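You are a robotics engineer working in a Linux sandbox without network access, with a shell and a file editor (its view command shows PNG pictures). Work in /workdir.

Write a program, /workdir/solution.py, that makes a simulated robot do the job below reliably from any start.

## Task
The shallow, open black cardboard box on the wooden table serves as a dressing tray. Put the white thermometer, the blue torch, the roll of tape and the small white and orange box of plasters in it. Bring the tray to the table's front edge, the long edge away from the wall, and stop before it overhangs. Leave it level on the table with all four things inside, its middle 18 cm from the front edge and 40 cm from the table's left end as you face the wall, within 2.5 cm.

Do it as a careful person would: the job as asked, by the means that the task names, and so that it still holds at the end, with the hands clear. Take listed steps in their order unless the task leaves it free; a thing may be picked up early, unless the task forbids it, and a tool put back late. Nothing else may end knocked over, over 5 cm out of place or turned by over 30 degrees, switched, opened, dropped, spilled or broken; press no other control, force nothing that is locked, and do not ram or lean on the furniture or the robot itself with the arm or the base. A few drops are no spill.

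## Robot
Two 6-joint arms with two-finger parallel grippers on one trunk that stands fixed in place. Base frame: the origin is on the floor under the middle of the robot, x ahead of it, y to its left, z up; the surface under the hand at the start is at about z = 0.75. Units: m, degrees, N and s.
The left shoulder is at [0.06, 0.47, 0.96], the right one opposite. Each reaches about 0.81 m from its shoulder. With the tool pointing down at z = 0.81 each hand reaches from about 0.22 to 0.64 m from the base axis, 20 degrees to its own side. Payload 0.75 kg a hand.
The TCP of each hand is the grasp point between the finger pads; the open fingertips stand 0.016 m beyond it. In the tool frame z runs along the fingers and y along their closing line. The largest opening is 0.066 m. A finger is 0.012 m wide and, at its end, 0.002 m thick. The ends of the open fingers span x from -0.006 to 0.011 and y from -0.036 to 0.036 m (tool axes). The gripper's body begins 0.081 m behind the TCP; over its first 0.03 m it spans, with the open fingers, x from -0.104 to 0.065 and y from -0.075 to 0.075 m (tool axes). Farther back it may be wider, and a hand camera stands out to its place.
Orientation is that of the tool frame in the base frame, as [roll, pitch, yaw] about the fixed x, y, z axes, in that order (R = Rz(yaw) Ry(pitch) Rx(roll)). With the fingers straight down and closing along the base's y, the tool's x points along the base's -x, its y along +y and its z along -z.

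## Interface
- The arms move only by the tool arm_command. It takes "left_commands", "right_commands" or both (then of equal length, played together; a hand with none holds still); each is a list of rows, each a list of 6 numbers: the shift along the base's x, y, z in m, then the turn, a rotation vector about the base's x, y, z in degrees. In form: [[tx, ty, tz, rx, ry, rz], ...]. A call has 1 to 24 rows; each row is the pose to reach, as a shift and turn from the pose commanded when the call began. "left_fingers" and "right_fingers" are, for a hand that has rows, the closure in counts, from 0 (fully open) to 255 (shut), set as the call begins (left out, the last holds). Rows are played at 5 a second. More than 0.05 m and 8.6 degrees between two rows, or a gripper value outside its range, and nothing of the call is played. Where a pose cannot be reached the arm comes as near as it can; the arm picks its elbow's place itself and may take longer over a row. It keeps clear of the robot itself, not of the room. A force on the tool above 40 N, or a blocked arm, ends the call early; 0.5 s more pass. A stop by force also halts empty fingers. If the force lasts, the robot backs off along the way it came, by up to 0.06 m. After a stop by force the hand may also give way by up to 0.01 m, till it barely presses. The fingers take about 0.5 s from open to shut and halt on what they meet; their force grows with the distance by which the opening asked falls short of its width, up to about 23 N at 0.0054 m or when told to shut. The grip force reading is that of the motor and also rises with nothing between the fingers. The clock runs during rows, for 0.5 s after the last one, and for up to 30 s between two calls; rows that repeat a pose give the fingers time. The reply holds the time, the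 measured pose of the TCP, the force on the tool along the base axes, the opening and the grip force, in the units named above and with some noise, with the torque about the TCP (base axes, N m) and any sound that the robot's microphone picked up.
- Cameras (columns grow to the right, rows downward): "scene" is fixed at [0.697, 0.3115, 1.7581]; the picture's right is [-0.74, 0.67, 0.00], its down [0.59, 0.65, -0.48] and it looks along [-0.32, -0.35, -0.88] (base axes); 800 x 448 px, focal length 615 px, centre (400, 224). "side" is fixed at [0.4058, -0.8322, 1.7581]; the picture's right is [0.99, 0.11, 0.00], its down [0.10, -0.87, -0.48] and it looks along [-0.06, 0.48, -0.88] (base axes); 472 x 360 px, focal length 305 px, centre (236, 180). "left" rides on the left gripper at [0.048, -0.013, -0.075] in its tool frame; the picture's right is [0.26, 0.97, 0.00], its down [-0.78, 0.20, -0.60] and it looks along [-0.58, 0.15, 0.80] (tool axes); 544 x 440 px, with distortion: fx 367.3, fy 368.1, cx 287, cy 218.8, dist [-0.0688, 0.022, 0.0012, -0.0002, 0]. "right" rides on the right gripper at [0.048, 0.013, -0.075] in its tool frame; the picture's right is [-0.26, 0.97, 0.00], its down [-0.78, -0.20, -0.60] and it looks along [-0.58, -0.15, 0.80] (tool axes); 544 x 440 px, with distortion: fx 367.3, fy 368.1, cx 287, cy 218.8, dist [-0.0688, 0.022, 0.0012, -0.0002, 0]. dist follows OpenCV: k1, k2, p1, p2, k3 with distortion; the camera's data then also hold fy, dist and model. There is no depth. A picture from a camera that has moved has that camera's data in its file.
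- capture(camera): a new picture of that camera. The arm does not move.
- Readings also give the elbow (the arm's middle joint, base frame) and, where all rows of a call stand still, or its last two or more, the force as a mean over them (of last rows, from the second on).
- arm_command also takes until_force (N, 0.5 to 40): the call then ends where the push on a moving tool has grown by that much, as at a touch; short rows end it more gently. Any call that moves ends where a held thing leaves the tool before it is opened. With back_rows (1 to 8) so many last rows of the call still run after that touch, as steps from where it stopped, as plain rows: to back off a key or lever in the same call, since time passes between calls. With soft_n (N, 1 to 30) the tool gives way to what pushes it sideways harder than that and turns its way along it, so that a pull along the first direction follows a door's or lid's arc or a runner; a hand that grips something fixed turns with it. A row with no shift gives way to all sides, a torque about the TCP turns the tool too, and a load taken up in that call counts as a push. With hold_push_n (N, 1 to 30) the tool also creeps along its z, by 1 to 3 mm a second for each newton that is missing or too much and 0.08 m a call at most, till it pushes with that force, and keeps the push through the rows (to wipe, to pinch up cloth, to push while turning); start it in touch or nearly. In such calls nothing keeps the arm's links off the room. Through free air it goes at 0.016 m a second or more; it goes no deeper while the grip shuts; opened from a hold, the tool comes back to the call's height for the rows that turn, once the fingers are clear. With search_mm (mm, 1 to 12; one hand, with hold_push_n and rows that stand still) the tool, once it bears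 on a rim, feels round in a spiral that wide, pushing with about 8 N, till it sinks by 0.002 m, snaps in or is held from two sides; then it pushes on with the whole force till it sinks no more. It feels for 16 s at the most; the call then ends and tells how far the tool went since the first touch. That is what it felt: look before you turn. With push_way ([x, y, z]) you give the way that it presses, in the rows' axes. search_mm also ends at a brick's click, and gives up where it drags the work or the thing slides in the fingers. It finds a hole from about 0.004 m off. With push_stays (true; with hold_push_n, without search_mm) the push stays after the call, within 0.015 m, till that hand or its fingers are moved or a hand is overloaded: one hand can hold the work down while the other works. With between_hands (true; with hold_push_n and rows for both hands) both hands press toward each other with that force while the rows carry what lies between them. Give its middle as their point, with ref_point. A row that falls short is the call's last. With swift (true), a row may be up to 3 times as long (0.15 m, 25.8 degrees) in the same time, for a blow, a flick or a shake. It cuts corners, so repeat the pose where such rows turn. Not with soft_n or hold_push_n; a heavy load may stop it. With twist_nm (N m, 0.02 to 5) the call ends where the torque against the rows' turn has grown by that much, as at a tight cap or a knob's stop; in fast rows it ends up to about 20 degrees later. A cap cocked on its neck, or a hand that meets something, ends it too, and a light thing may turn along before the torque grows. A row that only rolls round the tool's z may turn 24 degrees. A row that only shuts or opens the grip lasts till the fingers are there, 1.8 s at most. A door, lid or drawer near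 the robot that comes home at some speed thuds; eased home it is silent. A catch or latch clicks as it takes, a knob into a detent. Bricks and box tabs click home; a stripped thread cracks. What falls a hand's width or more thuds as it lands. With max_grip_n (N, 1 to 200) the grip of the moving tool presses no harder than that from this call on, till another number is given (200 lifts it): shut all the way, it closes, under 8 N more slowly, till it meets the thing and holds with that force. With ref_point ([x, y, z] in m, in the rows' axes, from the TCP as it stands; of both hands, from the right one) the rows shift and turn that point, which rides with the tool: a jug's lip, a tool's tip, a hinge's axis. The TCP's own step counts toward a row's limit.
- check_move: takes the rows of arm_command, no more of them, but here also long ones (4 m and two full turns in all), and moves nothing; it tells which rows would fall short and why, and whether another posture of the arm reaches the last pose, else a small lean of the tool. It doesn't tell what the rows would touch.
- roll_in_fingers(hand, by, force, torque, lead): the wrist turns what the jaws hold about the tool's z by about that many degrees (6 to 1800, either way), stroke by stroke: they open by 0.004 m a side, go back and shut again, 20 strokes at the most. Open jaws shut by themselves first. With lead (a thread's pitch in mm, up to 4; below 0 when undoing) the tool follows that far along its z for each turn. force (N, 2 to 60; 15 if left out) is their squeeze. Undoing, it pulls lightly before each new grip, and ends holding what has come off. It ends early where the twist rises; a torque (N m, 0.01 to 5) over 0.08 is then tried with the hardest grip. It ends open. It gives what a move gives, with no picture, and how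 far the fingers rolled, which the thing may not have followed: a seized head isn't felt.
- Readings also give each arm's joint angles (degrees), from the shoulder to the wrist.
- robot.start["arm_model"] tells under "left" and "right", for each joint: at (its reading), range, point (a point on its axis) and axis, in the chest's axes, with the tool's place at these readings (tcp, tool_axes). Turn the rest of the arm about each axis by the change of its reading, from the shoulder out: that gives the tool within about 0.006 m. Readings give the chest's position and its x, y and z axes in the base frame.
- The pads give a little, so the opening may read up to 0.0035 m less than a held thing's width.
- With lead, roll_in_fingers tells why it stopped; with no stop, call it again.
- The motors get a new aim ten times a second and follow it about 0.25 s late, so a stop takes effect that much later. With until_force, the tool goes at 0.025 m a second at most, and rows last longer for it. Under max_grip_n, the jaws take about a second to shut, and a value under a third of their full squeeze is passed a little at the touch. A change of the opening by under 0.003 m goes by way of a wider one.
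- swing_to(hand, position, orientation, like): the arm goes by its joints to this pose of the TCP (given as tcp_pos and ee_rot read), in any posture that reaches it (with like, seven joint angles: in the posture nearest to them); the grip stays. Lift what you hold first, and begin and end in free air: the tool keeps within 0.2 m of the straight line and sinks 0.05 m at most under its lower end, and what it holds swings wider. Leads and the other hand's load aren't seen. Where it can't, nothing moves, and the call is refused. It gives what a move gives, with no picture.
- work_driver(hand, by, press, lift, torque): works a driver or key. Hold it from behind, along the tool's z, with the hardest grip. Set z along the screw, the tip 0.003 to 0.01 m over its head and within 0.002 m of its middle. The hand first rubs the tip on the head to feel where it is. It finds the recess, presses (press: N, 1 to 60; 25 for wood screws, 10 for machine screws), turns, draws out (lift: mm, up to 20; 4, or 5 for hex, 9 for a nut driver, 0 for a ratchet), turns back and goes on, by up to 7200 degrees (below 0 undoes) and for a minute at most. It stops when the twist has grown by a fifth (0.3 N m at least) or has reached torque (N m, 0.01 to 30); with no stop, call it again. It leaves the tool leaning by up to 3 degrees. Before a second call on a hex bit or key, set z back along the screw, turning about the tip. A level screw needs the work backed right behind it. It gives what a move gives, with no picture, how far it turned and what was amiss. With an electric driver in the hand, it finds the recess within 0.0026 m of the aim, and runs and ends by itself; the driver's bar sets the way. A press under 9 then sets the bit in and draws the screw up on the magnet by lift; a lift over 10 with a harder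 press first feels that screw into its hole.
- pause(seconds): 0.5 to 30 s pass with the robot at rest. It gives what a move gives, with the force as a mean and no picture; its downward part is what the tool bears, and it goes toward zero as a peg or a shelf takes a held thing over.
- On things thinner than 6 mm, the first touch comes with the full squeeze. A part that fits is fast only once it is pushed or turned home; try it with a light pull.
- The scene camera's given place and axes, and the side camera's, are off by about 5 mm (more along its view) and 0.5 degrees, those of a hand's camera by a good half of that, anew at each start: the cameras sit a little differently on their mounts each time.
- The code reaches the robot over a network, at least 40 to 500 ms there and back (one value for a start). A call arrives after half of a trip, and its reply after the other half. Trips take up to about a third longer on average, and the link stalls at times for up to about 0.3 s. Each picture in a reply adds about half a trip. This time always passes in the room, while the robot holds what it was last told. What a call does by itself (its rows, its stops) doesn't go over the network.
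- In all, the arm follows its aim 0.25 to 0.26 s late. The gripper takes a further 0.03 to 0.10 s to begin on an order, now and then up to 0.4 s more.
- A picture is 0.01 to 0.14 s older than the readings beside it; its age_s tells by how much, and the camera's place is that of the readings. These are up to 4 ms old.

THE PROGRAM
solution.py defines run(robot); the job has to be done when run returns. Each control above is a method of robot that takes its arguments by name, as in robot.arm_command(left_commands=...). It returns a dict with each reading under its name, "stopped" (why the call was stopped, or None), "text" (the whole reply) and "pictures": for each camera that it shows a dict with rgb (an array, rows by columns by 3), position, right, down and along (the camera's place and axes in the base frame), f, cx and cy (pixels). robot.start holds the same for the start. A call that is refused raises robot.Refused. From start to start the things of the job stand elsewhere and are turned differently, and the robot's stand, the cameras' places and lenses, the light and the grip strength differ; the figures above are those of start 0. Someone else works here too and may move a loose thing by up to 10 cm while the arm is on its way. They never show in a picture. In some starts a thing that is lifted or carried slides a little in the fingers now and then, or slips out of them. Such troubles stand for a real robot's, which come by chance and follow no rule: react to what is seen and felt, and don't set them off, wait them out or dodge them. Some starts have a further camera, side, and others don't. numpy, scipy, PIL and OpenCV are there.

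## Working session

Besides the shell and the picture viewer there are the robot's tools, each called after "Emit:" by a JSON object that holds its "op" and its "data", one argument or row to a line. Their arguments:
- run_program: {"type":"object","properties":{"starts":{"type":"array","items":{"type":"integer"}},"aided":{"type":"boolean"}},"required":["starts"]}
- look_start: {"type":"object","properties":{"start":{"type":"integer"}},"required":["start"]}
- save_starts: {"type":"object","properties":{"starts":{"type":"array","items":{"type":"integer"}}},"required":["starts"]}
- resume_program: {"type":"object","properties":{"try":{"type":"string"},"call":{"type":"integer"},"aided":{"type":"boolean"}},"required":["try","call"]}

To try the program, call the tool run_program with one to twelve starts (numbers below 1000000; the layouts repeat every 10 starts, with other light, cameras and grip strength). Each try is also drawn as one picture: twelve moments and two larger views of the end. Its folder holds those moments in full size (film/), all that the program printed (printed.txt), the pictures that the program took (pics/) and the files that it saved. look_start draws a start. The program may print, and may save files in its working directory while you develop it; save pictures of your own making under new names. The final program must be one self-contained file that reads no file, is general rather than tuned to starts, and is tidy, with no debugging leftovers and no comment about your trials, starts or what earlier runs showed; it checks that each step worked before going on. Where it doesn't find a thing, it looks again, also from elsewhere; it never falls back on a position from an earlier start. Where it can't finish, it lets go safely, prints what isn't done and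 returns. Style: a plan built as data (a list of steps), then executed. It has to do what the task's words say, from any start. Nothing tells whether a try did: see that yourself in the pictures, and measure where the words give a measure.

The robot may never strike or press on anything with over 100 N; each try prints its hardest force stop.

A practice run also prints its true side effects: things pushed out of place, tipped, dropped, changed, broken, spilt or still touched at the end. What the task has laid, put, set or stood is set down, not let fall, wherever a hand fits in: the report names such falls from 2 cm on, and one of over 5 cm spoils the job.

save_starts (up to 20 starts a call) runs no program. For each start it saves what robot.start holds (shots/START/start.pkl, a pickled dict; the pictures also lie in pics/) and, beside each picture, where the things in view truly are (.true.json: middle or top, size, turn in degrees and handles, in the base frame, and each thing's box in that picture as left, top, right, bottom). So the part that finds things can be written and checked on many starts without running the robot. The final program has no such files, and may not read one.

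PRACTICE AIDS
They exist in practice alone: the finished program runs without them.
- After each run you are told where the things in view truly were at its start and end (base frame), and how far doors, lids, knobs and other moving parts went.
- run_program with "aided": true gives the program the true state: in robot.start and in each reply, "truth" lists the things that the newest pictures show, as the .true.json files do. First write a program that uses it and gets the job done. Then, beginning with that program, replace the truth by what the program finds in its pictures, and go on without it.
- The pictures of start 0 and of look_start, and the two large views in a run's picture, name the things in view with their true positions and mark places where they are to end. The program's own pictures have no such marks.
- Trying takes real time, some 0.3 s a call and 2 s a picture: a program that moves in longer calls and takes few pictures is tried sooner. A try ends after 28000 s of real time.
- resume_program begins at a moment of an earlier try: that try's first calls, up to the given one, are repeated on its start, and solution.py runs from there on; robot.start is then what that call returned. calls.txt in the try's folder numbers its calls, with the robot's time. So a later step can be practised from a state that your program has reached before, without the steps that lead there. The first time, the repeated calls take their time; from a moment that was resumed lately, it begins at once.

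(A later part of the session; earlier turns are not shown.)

View /workdir/m0.png

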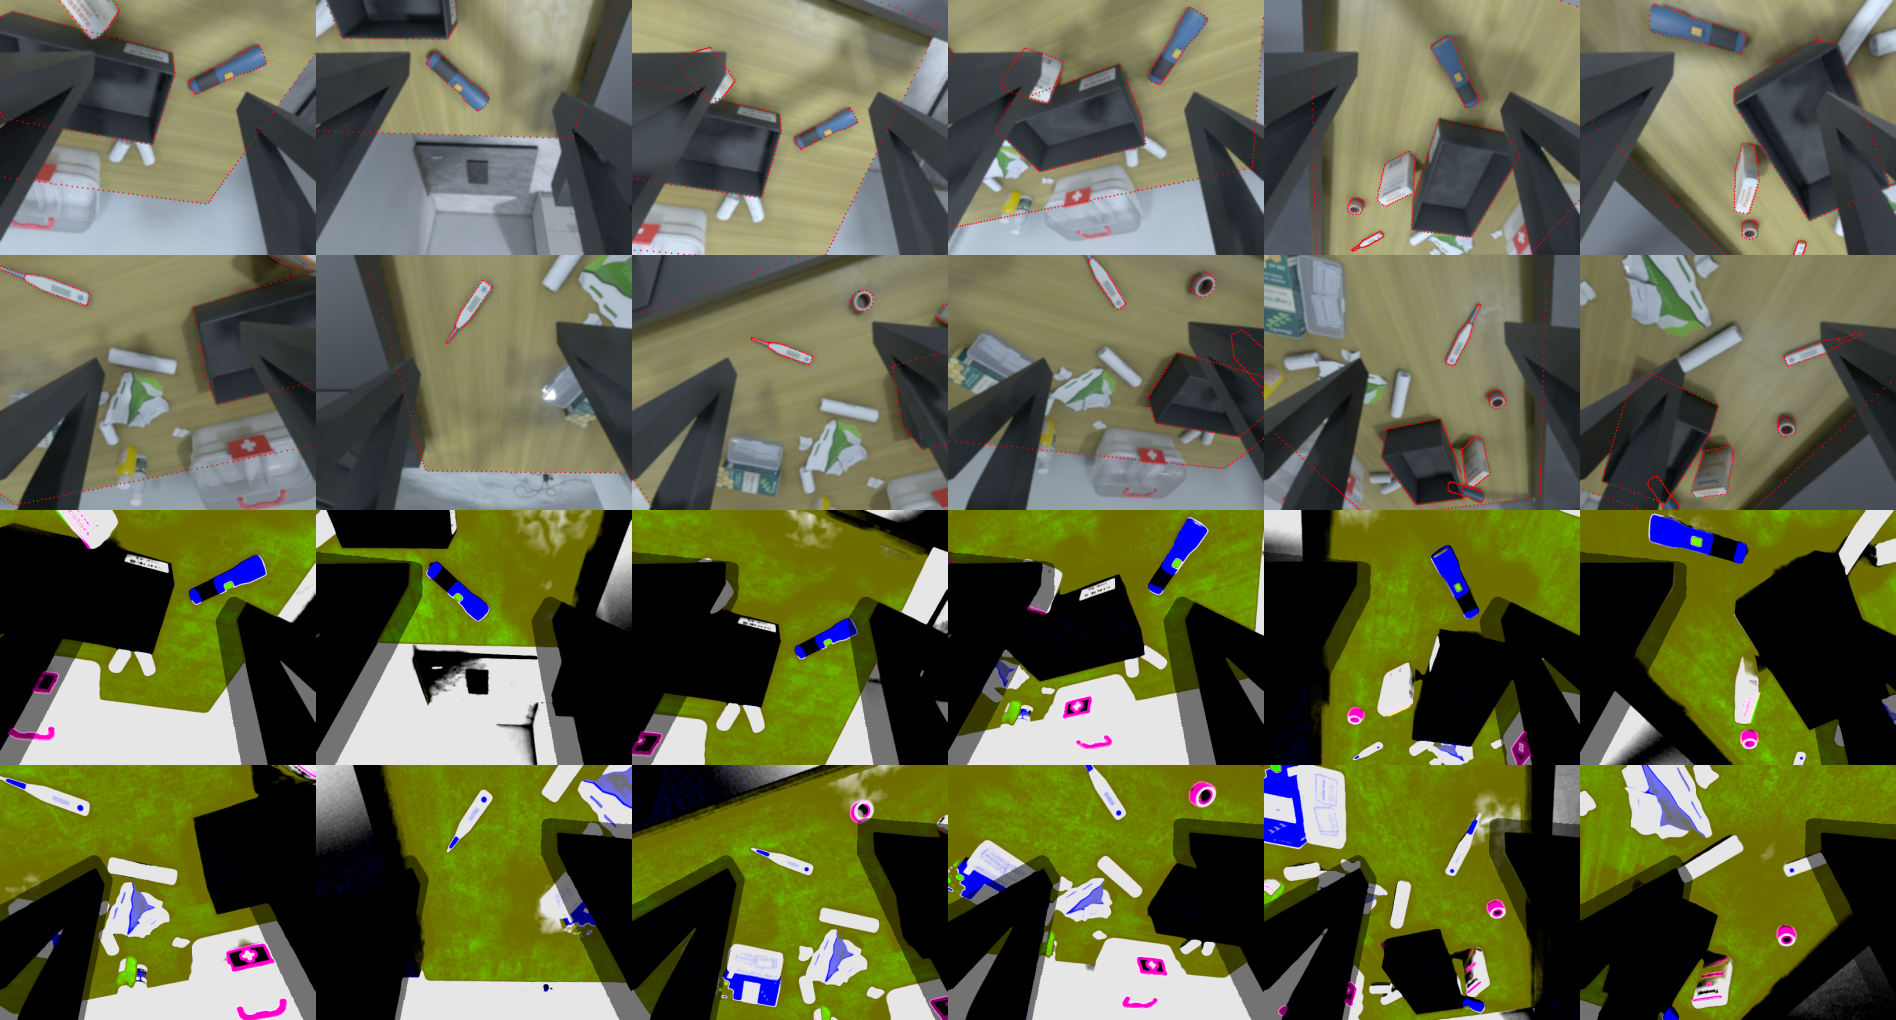

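```bash
cd /workdir; ls -la . src dev runs; cat src/p1_geometry.py
```

```text
.:
total 3944
drwxr-xr-x  8 agent agent    4096 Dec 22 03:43 .
drwxr-xr-x 22 root  root     4096 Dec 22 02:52 ..
-rw-r--r--  1 agent agent    1794 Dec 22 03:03 camerr.py
-rw-r--r--  1 agent agent     982 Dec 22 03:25 col.py
drwxr-xr-x  2 agent agent    4096 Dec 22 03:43 dev
-rw-r--r--  1 agent agent 1923238 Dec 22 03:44 m0.png
-rw-r--r--  1 agent agent 2052756 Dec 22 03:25 m1.png
-rw-r--r--  1 agent agent     636 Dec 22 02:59 mont.py
drwxr-xr-x  2 agent agent    4096 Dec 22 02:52 pics
drwxr-xr-x 15 agent agent    4096 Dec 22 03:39 runs
drwxr-xr-x 62 agent agent    4096 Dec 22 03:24 shots
-rw-r--r--  1 agent agent    1639 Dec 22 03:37 solution.py
drwxr-xr-x  2 agent agent    4096 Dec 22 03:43 src
drwxr-xr-x  3 agent agent    4096 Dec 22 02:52 start0
-rw-r--r--  1 agent agent     609 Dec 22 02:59 tr.py
-rw-r--r--  1 agent agent     619 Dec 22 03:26 z.py

dev:
total 48
drwxr-xr-x 2 agent agent 4096 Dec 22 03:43 .
drwxr-xr-x 8 agent agent 4096 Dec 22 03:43 ..
-rw-r--r-- 1 agent agent 1385 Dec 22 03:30 base0.py
-rw-r--r-- 1 agent agent 2402 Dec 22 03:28 cal1.py
-rw-r--r-- 1 agent agent  990 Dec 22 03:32 fing.py
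-rw-r--r-- 1 agent agent  630 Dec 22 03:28 kin.py
-rw-r--r-- 1 agent agent 1756 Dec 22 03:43 lib.py
-rw-r--r-- 1 agent agent  792 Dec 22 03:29 plat.py
-rw-r--r-- 1 agent agent 2284 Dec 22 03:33 reach.py
-rw-r--r-- 1 agent agent 1303 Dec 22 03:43 t1.py
-rw-r--r-- 1 agent agent 6938 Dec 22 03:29 vis0.py

runs:
total 60
drwxr-xr-x 15 agent agent 4096 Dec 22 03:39 .
drwxr-xr-x  8 agent agent 4096 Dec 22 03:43 ..
drwxr-xr-x  4 agent agent 4096 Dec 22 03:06 002_start0
drwxr-xr-x  4 agent agent 4096 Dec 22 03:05 002_start3
drwxr-xr-x  4 agent agent 4096 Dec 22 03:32 005_start4
drwxr-xr-x  4 agent agent 4096 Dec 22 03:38 006_start60
drwxr-xr-x  4 agent agent 4096 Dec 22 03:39 006_start61
drwxr-xr-x  4 agent agent 4096 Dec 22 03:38 006_start62
drwxr-xr-x  4 agent agent 4096 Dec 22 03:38 006_start63
drwxr-xr-x  4 agent agent 4096 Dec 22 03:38 006_start64
drwxr-xr-x  4 agent agent 4096 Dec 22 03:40 006_start65
drwxr-xr-x  4 agent agent 4096 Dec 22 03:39 006_start66
drwxr-xr-x  4 agent agent 4096 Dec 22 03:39 006_start67
drwxr-xr-x  4 agent agent 4096 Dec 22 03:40 006_start68
drwxr-xr-x  4 agent agent 4096 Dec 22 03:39 006_start69

src:
total 40
drwxr-xr-x 2 agent agent  4096 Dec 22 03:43 .
drwxr-xr-x 8 agent agent  4096 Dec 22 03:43 ..
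-rw-r--r-- 1 agent agent  6927 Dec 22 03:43 p1_geometry.py
-rw-r--r-- 1 agent agent  4711 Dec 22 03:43 p2_shapes.py
-rw-r--r-- 1 agent agent 14541 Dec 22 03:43 p3_vision.py
"""Load the dressing tray with four things, then slide it to its place near the table's front edge.

The hand cameras do all the seeing. Outline models of the table, the tray and the things are fitted
to their pictures, which also corrects the arms' readings. Grips and resting places are chosen by a
search over a model of the gripper, and every step is checked before the next one begins.
"""
import itertools
from dataclasses import dataclass, replace

import cv2
import numpy as np
from scipy.spatial import ConvexHull
from scipy.spatial.transform import Rotation

HANDS = ("left", "right")
SIDE = {"left": 1.0, "right": -1.0}
UP = np.array([0.0, 0.0, 1.0])

TABLE_Z = 0.75
TABLE_SIZE = (0.705, 1.2)
TRAY_SIZE = (0.26, 0.15, 0.085)
TRAY_WALL = 0.003
TRAY_FLOOR_Z = TABLE_Z + 0.004
RIM_Z = TABLE_Z + TRAY_SIZE[2]
STAND = ((-0.25, 0.182), (-0.6, 0.6), (0.783, 0.834))

GOAL_FROM_FRONT = 0.18
GOAL_FROM_LEFT = 0.40
GOAL_TOLERANCE = 0.025


class Trouble(Exception):
    """A step cannot go on as planned."""


# ---------------------------------------------------------------- geometry

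def unit(v):
    return v / np.maximum(np.linalg.norm(v, axis=-1, keepdims=True), 1e-9)


def dot(a, b):
    return (a * b).sum(-1)


def wrap(angle, period=2 * np.pi):
    return (angle + period / 2) % period - period / 2


def ramp(value, zero, one):
    return np.clip((value - zero) / (one - zero), 0.0, 1.0)


def vector(x, y, z):
    return np.stack(np.broadcast_arrays(x, y, z), -1).astype(float)


def turn(rotvec):
    return Rotation.from_rotvec(rotvec).as_matrix()


def turn_z(angle):
    return turn(vector(0, 0, angle))


def turn_vector(axes):
    return Rotation.from_matrix(axes).as_rotvec()


@dataclass
class Pose:
    """A position and axes (as columns); both may have a leading axis of candidates."""
    p: np.ndarray
    axes: np.ndarray

    def __matmul__(self, other):
        return Pose(self.p + (self.axes @ other.p[..., None])[..., 0], self.axes @ other.axes)

    def __getitem__(self, index):
        return Pose(self.p[index], self.axes[index])

    def inverse(self):
        back = np.swapaxes(self.axes, -1, -2)
        return Pose(-(back @ self.p[..., None])[..., 0], back)

    def to_outer(self, points):
        return points @ np.swapaxes(self.axes, -1, -2) + self.p[..., None, :]

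    def to_inner(self, points):
        return (points - self.p[..., None, :]) @ self.axes

    def shifted(self, by):
        return Pose(self.p + by, self.axes)

    def nudged(self, error, pivot):
        """The pose after a small shift and turn (six numbers) about a pivot."""
        spin = turn(error[3:])
        return Pose(pivot + spin @ (self.p - pivot) + error[:3], spin @ self.axes)


FINGERS_DOWN = np.diag([-1.0, 1.0, -1.0])


def tool_pose(p, heading, lean=(0.0, 0.0)):
    """The hand camera faces along heading; the fingers lean from straight down toward lean (x, y)."""
    lean = np.asarray(lean, float)
    return Pose(np.asarray(p, float), turn(vector(lean[..., 1], -lean[..., 0], 0)) @ turn_z(heading) @ FINGERS_DOWN)


def heading_and_lean(pose):
    fingers = pose.axes[..., 2]
    lean = unit(fingers[..., :2]) * np.arccos(np.clip(-fingers[..., 2:], -1, 1))
    upright = turn(vector(-lean[..., 1], lean[..., 0], 0)) @ pose.axes
    return np.arctan2(-upright[..., 1, 0], -upright[..., 0, 0]), lean


def box_distance(points, middle, half):
    """Signed distance from points to an axis-parallel box."""
    over = np.abs(points - middle) - half
    return np.linalg.norm(np.maximum(over, 0), axis=-1) + np.minimum(over.max(-1), 0)


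class ArmModel:
    """An arm's reach, and the error of its readings: joint offsets, a shift and the camera's seat."""
    REACH = (0.2, 0.594)
    WRIST_BEND = np.radians([25, 121])
    WRIST_ROLL = np.radians(166)
    SPREAD = np.r_[np.radians([1.2, 0.6, 0.6, 3, 2.5, 2.5]), [0.004] * 3, [0.002] * 3, np.radians([0.3] * 3)]

    def __init__(self, hand, start):
        model = start["arm_model"][hand]
        shoulder, elbow, wrist = np.array(model["point"])[[1, 3, 5]]
        self.shoulder = shoulder + start["chest position"]
        self.upper, self.fore, self.palm = np.linalg.norm([elbow - shoulder, wrist - elbow, model["tcp"] - wrist], axis=1)
        self.offsets = np.zeros(len(self.SPREAD))
        self.usual = self.jacobian(tool_pose([0.35, 0.15 * SIDE[hand], 0.9], 0.0))[:3]

    def links(self, pose):
        """Elbow, wrist, the axis of the elbow, and the axis of the wrist's hinge."""
        wrist = pose.p - self.palm * pose.axes[..., 2]
        line = wrist - self.shoulder
        span = np.linalg.norm(line, axis=-1, keepdims=True)
        across = unit(np.cross(UP, line))
        cos = np.clip((self.upper ** 2 + span ** 2 - self.fore ** 2) / (2 * self.upper * span), -1, 1)
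        elbow = self.shoulder + self.upper * (cos * line + np.sqrt(1 - cos ** 2) * np.cross(line, across)) / span
        return elbow, wrist, across, unit(np.cross(wrist - elbow, pose.axes[..., 2]))

    def shortfall(self, pose):
        """How far a pose lies beyond the arm's range, roughly in metres; zero within it."""
        elbow, wrist, _, hinge = self.links(pose)
        span = np.linalg.norm(wrist - self.shoulder, axis=-1)
        bend = np.arccos(np.clip(dot(unit(wrist - elbow), pose.axes[..., 2]), -1, 1))
        roll = np.arccos(np.clip(dot(hinge, pose.axes[..., 1]), -1, 1))
        return (np.abs(span - np.clip(span, *self.REACH)) + 0.1 * np.abs(bend - np.clip(bend, *self.WRIST_BEND))
                + 0.1 * np.maximum(roll - self.WRIST_ROLL, 0))

    def bearing(self, p):
        return np.arctan2(p[..., 1] - self.shoulder[1], p[..., 0] - self.shoulder[0])

    def jacobian(self, pose):
        elbow, wrist, across, hinge = self.links(pose)
        axes = np.array([UP, across, across, unit(wrist - elbow), hinge, pose.axes[:, 2]])
        points = np.array([self.shoulder, self.shoulder, elbow, wrist, wrist, wrist])
        return np.vstack([np.cross(axes, pose.p - points).T, axes.T])

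    def error_matrix(self, pose):
        """From the offsets to the hand camera's error, as a shift and a turn about the TCP."""
        matrix = np.zeros((6, len(self.SPREAD)))
        matrix[:, :6] = self.jacobian(pose)
        matrix[:3, :6] -= self.usual
        matrix[:3, 6:9] = np.eye(3)
        matrix[:3, 9:12] = matrix[3:, 12:] = pose.axes
        return matrix

    def tool_error(self, pose):
        return self.error_matrix(pose)[:, :9] @ self.offsets[:9]

    def true_pose(self, reading):
        return reading.nudged(self.tool_error(reading), reading.p)

    def reading_for(self, pose):
        reading = pose
        for _ in range(3):
            reading = pose.nudged(-self.tool_error(reading), pose.p)
        return reading


def read_pose(reply, hand):
    return Pose(np.array(reply[hand + "_tcp_pos"], float),
                Rotation.from_euler("xyz", reply[hand + "_ee_rot"], degrees=True).as_matrix())
```

```bash
cd /workdir; cat src/p2_shapes.py src/p3_vision.py
```

```text
# ---------------------------------------------------------------- shapes

def slab(xs, widths, zs):
    return np.array([(x, side * w / 2, z) for x, w in zip(xs, widths) for side in (-1, 1) for z in zs])


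def block(length, width, height):
    return slab((-length / 2, length / 2), (width, width), (0, height))


def rod(xs, radii):
    """A round piece that lies along x."""
    around = np.arange(16) * np.pi / 8
    return np.vstack([vector(x, r * np.cos(around), r + r * np.sin(around)) for x, r in zip(xs, radii)])


class Shape:
    """One way in which a thing can rest: convex parts with colours, the origin under its middle."""

    def __init__(self, parts, spacing, mark=None, period=np.pi):
        self.period = period
        self.mark = mark
        self.corners = np.vstack([corners for _, corners in parts])
        self.low, self.high = self.corners.min(0), self.corners.max(0)
        self.hulls = [ConvexHull(corners) for _, corners in parts]
        self.edge, self.tangent, self.left_face, self.right_face = self.sample_edges(spacing)
        rng = np.random.default_rng(0)
        self.inner = {}
        for (colour, _), hull in zip(parts, self.hulls):
            points = rng.uniform(hull.min_bound, hull.max_bound, (600, 3))
            points = points[self.depth(hull, points) > 0.0005]
            self.inner[colour] = np.vstack([self.inner.get(colour, points[:0]), points])
        self.inner = {colour: rng.permutation(points)[:40] for colour, points in self.inner.items()}
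        outward = unit((self.left_face + self.right_face) * [1, 1, 0])
        self.outer = rng.permutation((self.edge + spacing * outward)[outward.any(1)])[:60]

    @staticmethod
    def depth(hull, points):
        return -(points @ hull.equations[:, :3].T + hull.equations[:, 3]).max(-1)

    def sample_edges(self, spacing):
        rows = []
        for hull in self.hulls:
            others = [other for other in self.hulls if other is not hull]
            for face, corner in itertools.product(range(len(hull.simplices)), range(3)):
                beside = hull.neighbors[face, corner]
                normals = hull.equations[[face, beside], :3]
                if beside < face or normals[0] @ normals[1] > 0.9999:
                    continue
                a, b = hull.points[np.delete(hull.simplices[face], corner)]
                count = max(1, round(np.linalg.norm(b - a) / spacing))
                ends = normals[np.abs(normals[:, 0]) > 0.99]
                for share in (np.arange(count) + 0.5) / count:
                    point = a + share * (b - a)
                    if not any((self.depth(other, point + 0.002 * ends) > -0.0015).any() for other in others):
                        rows.append([point, unit(b - a), *normals])
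        return np.array(rows).transpose(1, 0, 2)


SHAPES = {
    "table": {"level": Shape([("wood", block(*TABLE_SIZE, 0.02) - [0, 0, 0.02])], 0.015)},
    "tray": {"level": Shape([("dark", block(*TRAY_SIZE))], 0.009)},
    "thermometer": {"lying": Shape([
        ("white", slab((-0.0645, 0.004), (0.018, 0.02), (0.001, 0.009))),
        ("white", slab((0.004, 0.028), (0.02, 0.009), (0.001, 0.009))),
        ("blue", slab((0.028, 0.0645), (0.006, 0.003), (0.003, 0.007)))], 0.004, period=2 * np.pi)},
    "torch": {"lying": Shape([
        ("blue", rod((0.036, 0.065), (0.018, 0.018)) + [0, 0, 0.0005]),
        ("blue", rod((0.02, 0.036), (0.015, 0.018)) + [0, 0, 0.0012]),
        ("blue", rod((-0.018, 0.02), (0.015, 0.015)) + [0, 0, 0.002]),
        ("dark", rod((-0.056, -0.018), (0.015, 0.015)) + [0, 0, 0.0007]),
        ("blue", rod((-0.065, -0.056), (0.015, 0.015)))], 0.006, period=2 * np.pi)},
    "tape": {
        "lying": Shape([("pink", (rod((0, 0.024), (0.018, 0.018)) - [0, 0, 0.018])[:, [1, 2, 0]])], 0.006, period=0.1),
        "on edge": Shape([("pink", rod((-0.012, 0.012), (0.018, 0.018)))], 0.006)},
    "plasters": {
        "standing": Shape([("white", block(0.070, 0.024, 0.104))], 0.006, mark="orange"),
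        "on edge": Shape([("white", block(0.104, 0.024, 0.070))], 0.006, mark="orange"),
        "lying": Shape([("white", block(0.104, 0.070, 0.024))], 0.006, mark="orange")},
}


@dataclass(eq=False)
class Item:
    """Where a thing rests, and how."""
    name: str
    rest: str
    place: np.ndarray
    floor: float = TABLE_Z

    @property
    def shape(self):
        return SHAPES[self.name][self.rest]

    @property
    def pose(self):
        return Pose(vector(*self.place[:2], self.floor), turn_z(self.place[2]))

    @property
    def middle(self):
        return vector(*self.place[:2], self.floor + self.shape.high[2] / 2)

    @property
    def in_tray(self):
        return self.floor > TABLE_Z


# ---------------------------------------------------------------- seeing

OPEN_FINGERS_IN_PICTURE = {
    "left": ([(0, 88), (174, 102), (172, 146), (25, 440), (0, 440)],
             [(402, 160), (544, 232), (544, 440), (425, 440), (382, 192)]),
    "right": ([(0, 258), (163, 166), (183, 198), (135, 440), (0, 440)],
              [(398, 104), (544, 118), (544, 440), (530, 440), (398, 150)]),
}


def sample(image, pixels):
    flat = pixels.reshape(-1, 2).astype(np.float32)
    table = np.resize(flat, (len(flat) // 1024 + 1, 1024, 2))
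    values = cv2.remap(image, table, None, cv2.INTER_LINEAR, borderValue=0)
    return values.reshape(-1, *image.shape[2:])[:len(flat)].reshape(*pixels.shape[:-1], *image.shape[2:])


def grown(image, pixels):
    return cv2.dilate(image, cv2.getStructuringElement(cv2.MORPH_ELLIPSE, (2 * pixels + 1,) * 2))


class View:
    """A hand camera's picture without distortion, sorted into colours, with the camera's pose."""
    SPREAD = np.r_[[0.0012] * 3, np.radians([0.25] * 3)]

    def __init__(self, hand, picture, reading, model, wood=None):
        self.hand, self.model, self.pivot = hand, model, reading.p
        self.error_matrix = model.error_matrix(reading)
        self.own_error = np.zeros(6)
        axes = np.stack([picture["right"], picture["down"], picture["along"]], 1)
        self.told = Pose(np.array(picture["position"], float), turn(turn_vector(axes)))
        self.focal = np.array([picture["f"], picture.get("fy", picture["f"])])
        self.centre = np.array([picture["cx"], picture["cy"]]) - 0.5
        lens = np.vstack([np.c_[np.diag(self.focal), self.centre], UP])
        distortion = np.array(picture.get("dist", np.zeros(5)), float)
        fingers = np.zeros(picture["rgb"].shape[:2], np.uint8)
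        for outline in OPEN_FINGERS_IN_PICTURE[hand]:
            cv2.fillConvexPoly(fingers, np.array(outline), 1)
        self.clear = (cv2.undistort(1.0 - grown(fingers, 10), lens, distortion) > 0.99).astype(np.float32)
        self.rgb = cv2.GaussianBlur(cv2.undistort(picture["rgb"], lens, distortion).astype(np.float32), (0, 0), 0.7) + 4
        self.sort_colours(wood)
        self.update()

    def sort_colours(self, known_wood):
        """Colours are judged as ratios to the wood's, which cancels the light and its tint."""
        red, green, blue = np.log(self.rgb).transpose(2, 0, 1)
        tones = np.stack([(red + green) / 2 - blue, red - green, green])
        woody = (tones[0] > 0.25) & (np.abs(tones[1]) < 0.35) & (green > np.log(25)) & (self.clear > 0)
        enough = woody.sum() > 6000 or known_wood is None
        self.wood = np.median(tones[:, woody], 1) if enough and woody.any() else known_wood
        if self.wood is None:
            raise Trouble("the table is not in the picture")
        yellow, warm, light = tones - self.wood[:, None, None].astype(np.float32)
        wood = ramp(yellow, -0.42, -0.22) * ramp(warm, 0.18, 0.08) * ramp(light, -1.35, -1.0)
        blue = ramp(warm + yellow / 2, -0.55, -0.75) * ramp(light, -1.3, -1.0)
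        pink = ramp(warm, 0.06, 0.16) * ramp(yellow, 0.1, -0.1) * ramp(light, -1.5, -1.2)
        plain = (1 - wood) * (1 - blue) * (1 - pink)
        bright = ramp(light, -0.7, -0.35)
        orange = ramp(warm + yellow / 2, -0.12, 0.1) * ramp(warm, -0.02, 0.1) * ramp(light, -0.25, 0.05)
        self.colour = {"wood": wood, "blue": grown(blue, 1), "pink": grown(pink, 2), "white": plain * bright,
                       "dark": plain * (1 - bright), "orange": orange}

    def update(self):
        self.camera = self.told.nudged(self.error_matrix @ self.model.offsets + self.own_error, self.pivot)

    def project(self, points):
        local = (points - self.camera.p) @ self.camera.axes
        return np.clip(local[..., :2] / np.maximum(local[..., 2:], 1e-3) * self.focal + self.centre, -1e4, 1e4)

    def sees(self, points, tray=None):
        """1 where points lie in the picture's free part and not behind the robot's stand or a tray's wall."""
        seen = sample(self.clear, self.project(points)) > 0.99
        sight = self.camera.p - points
        for z in STAND[2]:
            crossing = points + sight * ((z - points[..., 2]) / sight[..., 2])[..., None]
            seen &= (crossing[..., 0] > STAND[0][1]) | (np.abs(crossing[..., 1]) > STAND[1][1]) | (points[..., 2] > z)
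        if tray is not None:
            share = np.maximum((RIM_Z - points[..., 2]) / sight[..., 2], 0)
            crossing = tray.pose.to_inner(points + sight * share[..., None])
            seen &= (np.abs(crossing[..., :2]) < np.array(TRAY_SIZE[:2]) / 2 - 0.005).all(-1)
        return seen

    def evidence(self, colour, points, tray=None):
        """How well points show a colour (None: the ground), and how far they can be judged at all.

        On the table anything dark may be hiding a thing; within the tray dark is the ground."""
        pixels = self.project(points)
        weight = self.sees(points, tray).astype(np.float32)
        if colour is None:
            colour = "wood" if tray is None else "dark"
        if tray is None and colour != "dark":
            weight *= 1 - 0.8 * sample(self.colour["dark"], pixels)
        return np.minimum(sample(self.colour[colour], pixels), weight), weight

    def outline(self, item, reach, tray=None):
        """Edge points of the item's outline found within reach pixels of where they are expected.

        Gives the model's points, their pixels, the outline's normals, and the number that could be seen."""
        shape, pose = item.shape, item.pose
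        eye = pose.to_inner(self.camera.p[None])[0]
        sight = shape.edge - eye
        on_outline = np.flatnonzero(dot(shape.left_face, sight) * dot(shape.right_face, sight) < 0)
        points = pose.to_outer(shape.edge[on_outline])
        seen = self.sees(points, tray)
        if item.name == "table":
            seen &= self.sees(points - [0.0012 * reach, 0, 0]) | (points[:, 0] > item.place[0])
        chosen, points = on_outline[seen], points[seen]
        if not len(chosen):
            return shape.edge[:0], np.zeros((0, 2)), np.zeros((0, 2)), 0.0
        pixels = self.project(points)
        along = self.project(points + 1e-3 * shape.tangent[chosen] @ pose.axes.T) - pixels
        outward = self.project(points + 1e-3 * (shape.left_face + shape.right_face)[chosen] @ pose.axes.T) - pixels
        normals = unit(along[:, ::-1] * [1, -1])
        normals *= np.sign(dot(normals, outward))[:, None]
        steps = np.arange(-reach - 3, reach + 4)
        lines = pixels[:, None] + steps[:, None] * normals[:, None]
        ground = sample(self.colour["wood" if tray is None else "dark"], lines)
        if item.name == "table":
            ground = 1 - ground
        clear = sample(self.clear, lines) > 0.99
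        rise = (ground[:, 5:-1] + ground[:, 6:] - ground[:, 1:-5] - ground[:, :-6]) / 2 * clear[:, 6:] * clear[:, :-6]
        rgb = sample(self.rgb, lines)
        slope = np.linalg.norm(rgb[:, 4:-2] - rgb[:, 2:-4], axis=2)
        merit = (rise > 0.5) * slope * np.exp(-0.5 * (steps[3:-3] / reach) ** 2)
        best = merit.argmax(1)
        rows = np.flatnonzero((merit.max(1) > 0) & (best > 0) & (best < 2 * reach))
        before, at, after = (slope[rows, best[rows] + k] for k in (-1, 0, 1))
        offset = best[rows] - reach + np.clip((before - after) / 2 / np.minimum(before - 2 * at + after, -1e-6), -0.5, 0.5)
        open_to_view = np.maximum(ground[:, -1] * clear[:, -1], 0.25)
        open_to_view[rows] = 1
        return shape.edge[chosen[rows]], pixels[rows] + offset[:, None] * normals[rows], normals[rows], open_to_view.sum()

    def linearise(self, item, local, pixels, normals):
        """Residuals of found edge points, and their slopes by the item's place and the camera's error."""
        points = item.pose.to_outer(local)
        seen = (points - self.camera.p) @ self.camera.axes
        scaled = normals * self.focal / seen[:, 2:]
        slope = np.c_[scaled, -dot(scaled, seen[:, :2] / seen[:, 2:])] @ self.camera.axes.T
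        by_place = np.c_[slope[:, :2], np.cross(points - item.pose.p, slope)[:, 2]]
        by_camera = -np.c_[slope, np.cross(points - self.pivot, slope)]
        return dot(self.project(points) - pixels, normals), by_place, by_camera


def edge_weights(residuals, reach):
    scale = max(1.0, reach / 4)
    return 1 / (1 + (residuals / scale) ** 2) / (1.5 * scale) ** 2


def fit(item, views, tray=None, reaches=(10, 6, 4, 3)):
    """The item moved so that its outline meets the edges in the views."""
    item = replace(item, place=item.place.copy())
    for reach in reaches:
        found = [(view, view.outline(item, reach, tray)[:3]) for view in views]
        for _ in range(2):
            normal, pull = np.diag([0.01, 0.01, 0.15]) ** 2, np.zeros(3)
            normal = np.linalg.inv(normal)
            for view, edges in found:
                residuals, slopes, _ = view.linearise(item, *edges)
                weighted = slopes.T * edge_weights(residuals, reach)
                normal, pull = normal + weighted @ slopes, pull + weighted @ residuals
            item.place -= np.linalg.solve(normal, pull)
    return item


def calibrate(views, items, reaches):
    """Adjusts the arms' offsets, the views' own errors and the items' places together."""
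    models = list({view.hand: view.model for view in views}.values())
    blocks = ([(model.offsets, model.SPREAD, 1) for model in models] + [(view.own_error, view.SPREAD, 1) for view in views]
              + [(item.place, np.array([0.03, 0.03, 0.2]), 0) for item in items])
    ends = np.cumsum([len(values) for values, _, _ in blocks])
    columns = {id(values): np.arange(end - len(values), end) for (values, _, _), end in zip(blocks, ends)}
    prior = np.concatenate([spread for _, spread, _ in blocks]) ** -2.0
    for reach in reaches:
        found = [(view, item, view.outline(item, reach)[:3]) for view in views for item in items]
        for _ in range(3):
            normal = np.diag(prior)
            pull = prior * np.concatenate([values * tied for values, _, tied in blocks])
            for view, item, edges in found:
                residuals, by_place, by_camera = view.linearise(item, *edges)
                slopes = np.c_[by_camera @ view.error_matrix, by_camera, by_place]
                index = np.concatenate([columns[id(v)] for v in (view.model.offsets, view.own_error, item.place)])
                weighted = slopes.T * edge_weights(residuals, reach)
                normal[np.ix_(index, index)] += weighted @ slopes
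                pull[index] += weighted @ residuals
            step = np.linalg.solve(normal, pull)
            for values, _, _ in blocks:
                values -= step[columns[id(values)]]
            for view in views:
                view.update()


def outline_match(item, views, tray=None):
    """The share of the item's visible outline that meets an edge, and the number of points that do."""
    met = expected = 0.0
    for view in views:
        *edges, count = view.outline(item, 5, tray)
        slack = 1.5 + 0.0012 * view.focal[0] / np.linalg.norm(item.middle - view.camera.p)
        met += (np.abs(view.linearise(item, *edges)[0]) < slack).sum()
        expected += count
    return met / (expected + 3), met


def likeness(item, views, tray=None):
    """From 0 to 1: how well the views bear out that the item is there."""
    def share(colour, points):
        shown, weight = np.sum([view.evidence(colour, points, tray) for view in views], (0, 2))
        return shown / (weight + 0.15 * len(points))

    colours = min(share(colour, item.pose.to_outer(points)) for colour, points in item.shape.inner.items() if colour != "dark" or item.name == "tray")
    merit = outline_match(item, views, tray)[0] * min(1.0, colours / 0.6)
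    if item.shape.mark:
        merit *= 0.7 + 0.3 * min(1.0, share(item.shape.mark, item.pose.to_outer(item.shape.inner["white"])) / 0.02)
    return merit


def scan(views, name, rest, area, cell, yaws, tray=None, count=4):
    """The few places in an area at which the thing's colours and the ground round it fit best."""
    shape, floor = SHAPES[name][rest], TABLE_Z if tray is None else TRAY_FLOOR_Z
    pad = int(np.linalg.norm(shape.outer[:, :2], axis=1).max() / cell) + 2
    xs, ys = (np.arange(low - pad * cell, high + (pad + 1) * cell, cell) for low, high in area)
    levels = shape.low[2] + (shape.high[2] - shape.low[2]) * np.array([0.5] if shape.high[2] < 0.04 else [0.1, 0.5, 0.9])
    probes = [*shape.inner.items(), ("dark" if name == "table" else None, shape.outer)]
    layers = []
    for colour, points in probes:
        nearest = np.abs(points[:, 2:] - levels).argmin(1)
        for level in np.unique(nearest):
            grid = vector(xs[:, None], ys, floor + levels[level])
            if name == "table":
                wood = np.array([(2 * sample(v.colour["wood"], v.project(grid)) - 1) * v.sees(grid) for v in views])
                layer = wood.mean(0) * (1 if colour == "wood" else -1)
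            else:
                shown, weight = np.sum([view.evidence(colour, grid, tray) for view in views], 0)
                layer = (2 * shown - weight) / (weight + 0.3)
            layers.append((layer.astype(np.float32) / len(points), points[nearest == level]))
    size = len(xs) - 2 * pad, len(ys) - 2 * pad
    scores = np.zeros((len(yaws), *size), np.float32)
    for score, yaw in zip(scores, yaws):
        for layer, points in layers:
            for i, j in pad + np.round(points @ turn_z(yaw).T / cell).astype(int)[:, :2]:
                score += layer[i:i + size[0], j:j + size[1]]
    items = []
    for _ in range(count):
        k, i, j = np.unravel_index(scores.argmax(), scores.shape)
        items.append(Item(name, rest, np.array([xs[pad + i], ys[pad + j], yaws[k]]), floor))
        near = (np.hypot(xs[pad:-pad, None] - xs[pad + i], ys[pad:-pad] - ys[pad + j]) < 0.02)
        scores[(np.abs(wrap(yaws - yaws[k], shape.period)) < 0.6)[:, None, None] & near] = -np.inf
    return items


def search(views, name, area, tray=None):
    """The best match for a thing in an area, in any way of resting, with its likeness."""
    cell = 0.006 if name == "tray" else 0.003
    items = [fit(guess, views, tray) for rest, shape in SHAPES[name].items()
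             for guess in scan(views, name, rest, area, cell, np.arange(0, shape.period - 0.01, np.pi / 18), tray)]
    merits = [likeness(item, views, tray) for item in items]
    return items[int(np.argmax(merits))], max(merits)
```

```bash
cd /workdir; cat dev/lib.py dev/t1.py dev/base0.py dev/reach.py; cat solution.py
```

```text
import glob,pickle,json,sys,time
import numpy as np,cv2
cv2.setNumThreads(1)
exec(compile(''.join(open(f).read() for f in sorted(glob.glob('/workdir/src/p*.py'))),'sol','exec'),globals())
np.set_printoptions(precision=1,suppress=True,linewidth=170)
NAMES={'digital thermometer':'thermometer','pocket torch':'torch','plaster tape roll':'tape','box of fabric plasters':'plasters','black shoe box':'tray'}
def truth(s):
    q={}
    for t in json.load(open(f'/workdir/shots/{s%10}/pics/000_scene.true.json'))['things']:
        if t['name'] in NAMES: q[NAMES[t['name']]]=np.r_[t['centre'][:2],np.radians(t['yaw'])]
        if t['name']=='table front strip': q['table']=np.array([t['top'][0]-.1263+TABLE_SIZE[0]/2,t['top'][1],0])
    return q
def show(v,items,tray=None):
    im=(255*(np.clip(v.rgb-4,0,255)[:,:,::-1]/255.)**.6).astype(np.uint8).copy()
    for it in items:
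        if it is None: continue
        sh=it.shape;eye=it.pose.to_inner(v.camera.p[None])[0];s=sh.edge-eye
        P=it.pose.to_outer(sh.edge[dot(sh.left_face,s)*dot(sh.right_face,s)<0])
        for u in v.project(P): cv2.circle(im,tuple(np.round(u).astype(int)),1,(0,0,255),-1)
    return im
def classes(v):
    c=v.colour;im=0
    for k,col in dict(wood=(0,110,110),blue=(255,0,0),pink=(200,0,255),white=(230,230,230),dark=(0,0,0),orange=(0,255,0)).items(): im=im+c[k][...,None]*np.array(col)*(1 if k!='white' else (1-c['orange'][...,None]))
    return np.clip(im*(0.5+.5*v.clear[...,None]),0,255).astype(np.uint8)
def sheet(ims,cols,sc=1,out='/workdir/m0.png'):
    ims=[cv2.resize(i,None,fx=sc,fy=sc,interpolation=cv2.INTER_AREA) for i in ims]
    while len(ims)%cols: ims.append(ims[0]*0)
    cv2.imwrite(out,np.vstack([np.hstack(ims[i:i+cols]) for i in range(0,len(ims),cols)]))
from lib import *
def load(s,keep=range(6)):
    l=pickle.load(open(glob.glob(f'../runs/*_start{s}/log.pkl')[0],'rb'))
    M={h:ArmModel(h,l[0][2]) for h in HANDS}
    return [View(c,r['pictures'][c],read_pose(last,c),M[c]) for i,(c,last,r) in enumerate(l) if i//2 in keep],M
if __name__=='__main__':
  for s in map(int,sys.argv[1:]):
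    t0=time.time();V,M=load(s);T=truth(s)
    table=scan(V,'table','level',((.4,.7),(-.5,0.1)),.01,np.radians([-6,-3,0,3,6]),count=1)[0]
    tray=scan(V,'tray','level',((.25,.7),(-.4,.35)),.008,np.arange(18)*np.pi/18,count=1)[0]
    err=lambda it:np.r_[(it.place-T[it.name])[:2]*1e3,np.degrees(wrap(it.place[2]-T[it.name][2],it.shape.period))]
    print(s,'init',err(table),err(tray),end=' ')
    calibrate(V,[table,tray],(40,30,20,12,8,5,3))
    print('cal',err(table),err(tray),'match %.2f %.2f'%(outline_match(table,V)[0],outline_match(tray,V)[0]),'t %.1f'%(time.time()-t0))
    I=[]
    for n in('thermometer','torch','tape','plasters'):
        it,m=search(V,n,((.17,.65),(-.55,.48)));I.append(it);print('   ',n[:5],it.rest,'%.2f'%m,end='')
    calibrate(V,[table,tray]+I,(5,3,3))
    print('\n   ',*[err(i) for i in [table,tray]+I],'t %.1f'%(time.time()-t0))
  sheet([show(v,[table,tray]+I) for v in V[0::2]+V[1::2]]+[classes(v) for v in V[0::2]+V[1::2]],6,.58)
import numpy as np, pickle, time
from scipy.spatial.transform import Rotation as Ro
np.set_printoptions(precision=4,suppress=True,linewidth=160)
def tool(psi,tilt=0,toward=0):
    R=Ro.from_euler('z',psi+180,degrees=True)*Ro.from_euler('x',180,degrees=True)
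    a=np.radians(toward)
    return Ro.from_rotvec(np.radians(tilt)*np.array([np.sin(a),-np.cos(a),0]))*R
class B:
    def __init__(s,robot): s.r=robot;s.last=robot.start;s.log=[]
    def pose(s,h): return np.array(s.last[h+'_tcp_pos']),Ro.from_euler('xyz',s.last[h+'_ee_rot'],degrees=True)
    def go(s,tg,step=0.04,**kw):
        d={}
        n=2
        for h,(p,R) in tg.items():
            p0,R0=s.pose(h);d[h]=np.r_[np.array(p)-p0,(R*R0.inv()).as_rotvec(degrees=True)]
            n=max(n,int(np.ceil(max(np.linalg.norm(d[h][:3])/step,np.linalg.norm(d[h][3:])/8))))
        if n>24:
            raise RuntimeError
        a={h+'_commands':[(d[h]*(i+1)/n).tolist() for i in range(n)] for h in d}
        s.last=s.r.arm_command(**a,**kw)
        for h,(p,R) in tg.items():
            p0,R0=s.pose(h)
            print(s.last['t'],h,'to',np.array(p),'err',(p0-p)*1000,(R0*R.inv()).as_rotvec(degrees=True).round(1),'F',s.last[h+'_wrist_force'],s.last['stopped'],list(s.last.get('pictures',{})),s.last[h+'_joint angles'])
    def cap(s,c):
        r=s.r.capture(camera=c)
        s.log.append((c,s.last,r))
        return r
import numpy as np,json,itertools
from scipy.spatial.transform import Rotation as Ro
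from scipy.optimize import differential_evolution as de
def grip(w):
    P=[]
    sec=[(.016,-.005,.010,.003),(-.032,-.021,.021,.03),(-.054,-.029,.033,.032),(-.081,-.022,.025,.032)]
    for a,b in zip(sec,sec[1:]):
        for t in np.linspace(0,1,7):
            z,x0,x1,th=np.array(a)*(1-t)+np.array(b)*t
            P+=[(x,s*(w/2+y),z) for x in(x0,x1) for s in(-1,1) for y in(0.003,th)]
    P+=[(x,y,-.081) for x in np.linspace(-.025,.033,7) for y in np.linspace(-.075,.075,16)]
    P+=[(x,y,z) for x in np.linspace(-.025,.033,4) for y in (-.075,.075) for z in(-.09,-.1,-.11)]
    P+=[(x,y,z) for x,z in((.04,-.081),(.048,-.075),(.056,-.079),(.063,-.085)) for y in(.002,.013,.024)]
    P+=[(x,y,z) for x,z in((-.06,-.118),(-.075,-.11),(-.09,-.103),(-.104,-.096),(-.113,-.109),(-.122,-.122)) for y in(-.024,-.008,.008,.024)]
    return np.array(P)
def sdf(P,c):
    d=np.abs(P[...,:2]-c)-[.0735,.1285]
    s=np.abs(np.where(d.max(-1)>0,np.linalg.norm(np.maximum(d,0),axis=-1),d.max(-1)))-.0015
    h=P[...,2]-.835
    return np.where(h>0,np.hypot(np.maximum(s,0),h),np.where(d.max(-1)>0,-s-.003,s))
def best(c,sh,w,margin=.006,R=.597):
    G=grip(w)*[1,-np.sign(sh[1]),1]
    def f(X):
        x,y,z,psi,tx,ty=X
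        Rm=(Ro.from_rotvec(np.c_[tx,ty,0*tx])*Ro.from_euler('z',psi[:,None]+np.pi)*Ro.from_euler('x',np.pi)).as_matrix()
        p=np.c_[c[0]+x,c[1]+y,z]
        cl=sdf(p[:,None]+np.einsum('nij,kj->nki',Rm,G),c).min(1)
        d=np.linalg.norm(p-.2*Rm[:,:,2]-sh,axis=1)
        return z+5*np.maximum(margin-cl,0)+5*np.maximum(d-R,0)+.003*np.hypot(tx,ty)
    o=min((de(f,[(-.06,.06),(-.11,.11),(.77,.86),(-np.pi,np.pi),(-.8,.8),(-.8,.8)],vectorized=True,updating='deferred',popsize=20,maxiter=250,tol=0,seed=k,polish=False) for k in range(2)),key=lambda o:o.fun)
    return o.x
for s in range(10):
    t=[t for t in json.load(open(f'../shots/{s}/pics/000_scene.true.json'))['things'] if t['name']=='black shoe box'][0];c=np.array(t['centre'][:2])
    print(s,c,*['| %s z %.3f at %3.0f %4.0f psi %4.0f tilt %2.0f'%(h,x[2],x[0]*1e3,x[1]*1e3,np.degrees(x[3]),np.degrees(np.hypot(*x[4:]))) for h,x in(('L',best(c,np.array([.06,.47,.96]),.04)),('R',best(c,np.array([.06,-.47,.96]),.032)))])
import numpy as np, pickle, time
from scipy.spatial.transform import Rotation as Ro
np.set_printoptions(precision=4,suppress=True,linewidth=160)
def tool(psi,tilt=0,toward=0):
    R=Ro.from_euler('z',psi+180,degrees=True)*Ro.from_euler('x',180,degrees=True)
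    a=np.radians(toward)
    return Ro.from_rotvec(np.radians(tilt)*np.array([np.sin(a),-np.cos(a),0]))*R
class B:
    def __init__(s,robot): s.r=robot;s.last=robot.start;s.log=[]
    def pose(s,h): return np.array(s.last[h+'_tcp_pos']),Ro.from_euler('xyz',s.last[h+'_ee_rot'],degrees=True)
    def go(s,tg,step=0.04,**kw):
        d={}
        n=2
        for h,(p,R) in tg.items():
            p0,R0=s.pose(h);d[h]=np.r_[np.array(p)-p0,(R*R0.inv()).as_rotvec(degrees=True)]
            n=max(n,int(np.ceil(max(np.linalg.norm(d[h][:3])/step,np.linalg.norm(d[h][3:])/8))))
        if n>24:
            raise RuntimeError
        a={h+'_commands':[(d[h]*(i+1)/n).tolist() for i in range(n)] for h in d}
        s.last=s.r.arm_command(**a,**kw)
        for h,(p,R) in tg.items():
            p0,R0=s.pose(h)
            pass
    def cap(s,c):
        r=s.r.capture(camera=c)
        s.log.append((c,s.last,r))
        return r
def run(robot):
    b=B(robot)
    b.log+=[(h,{k:v for k,v in robot.start.items() if k!='pictures'},robot.start) for h in('left','right')]
    for (x,y,z,psi,t) in [(0.34,0.16,1.06,75,0),(0.27,0.17,1.1,0,-15),(0.27,0.25,1.06,-35,5),(0.33,0.36,1.06,-90,-5),(0.44,0.25,1.03,-135,-10)]:
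        b.go({'left':([x,y,z],tool(psi,t,psi)),'right':([x,-y-0.04,z],tool(-psi,t,-psi))})
        b.cap('left');b.cap('right')
    pickle.dump(b.log,open('log.pkl','wb'))
```

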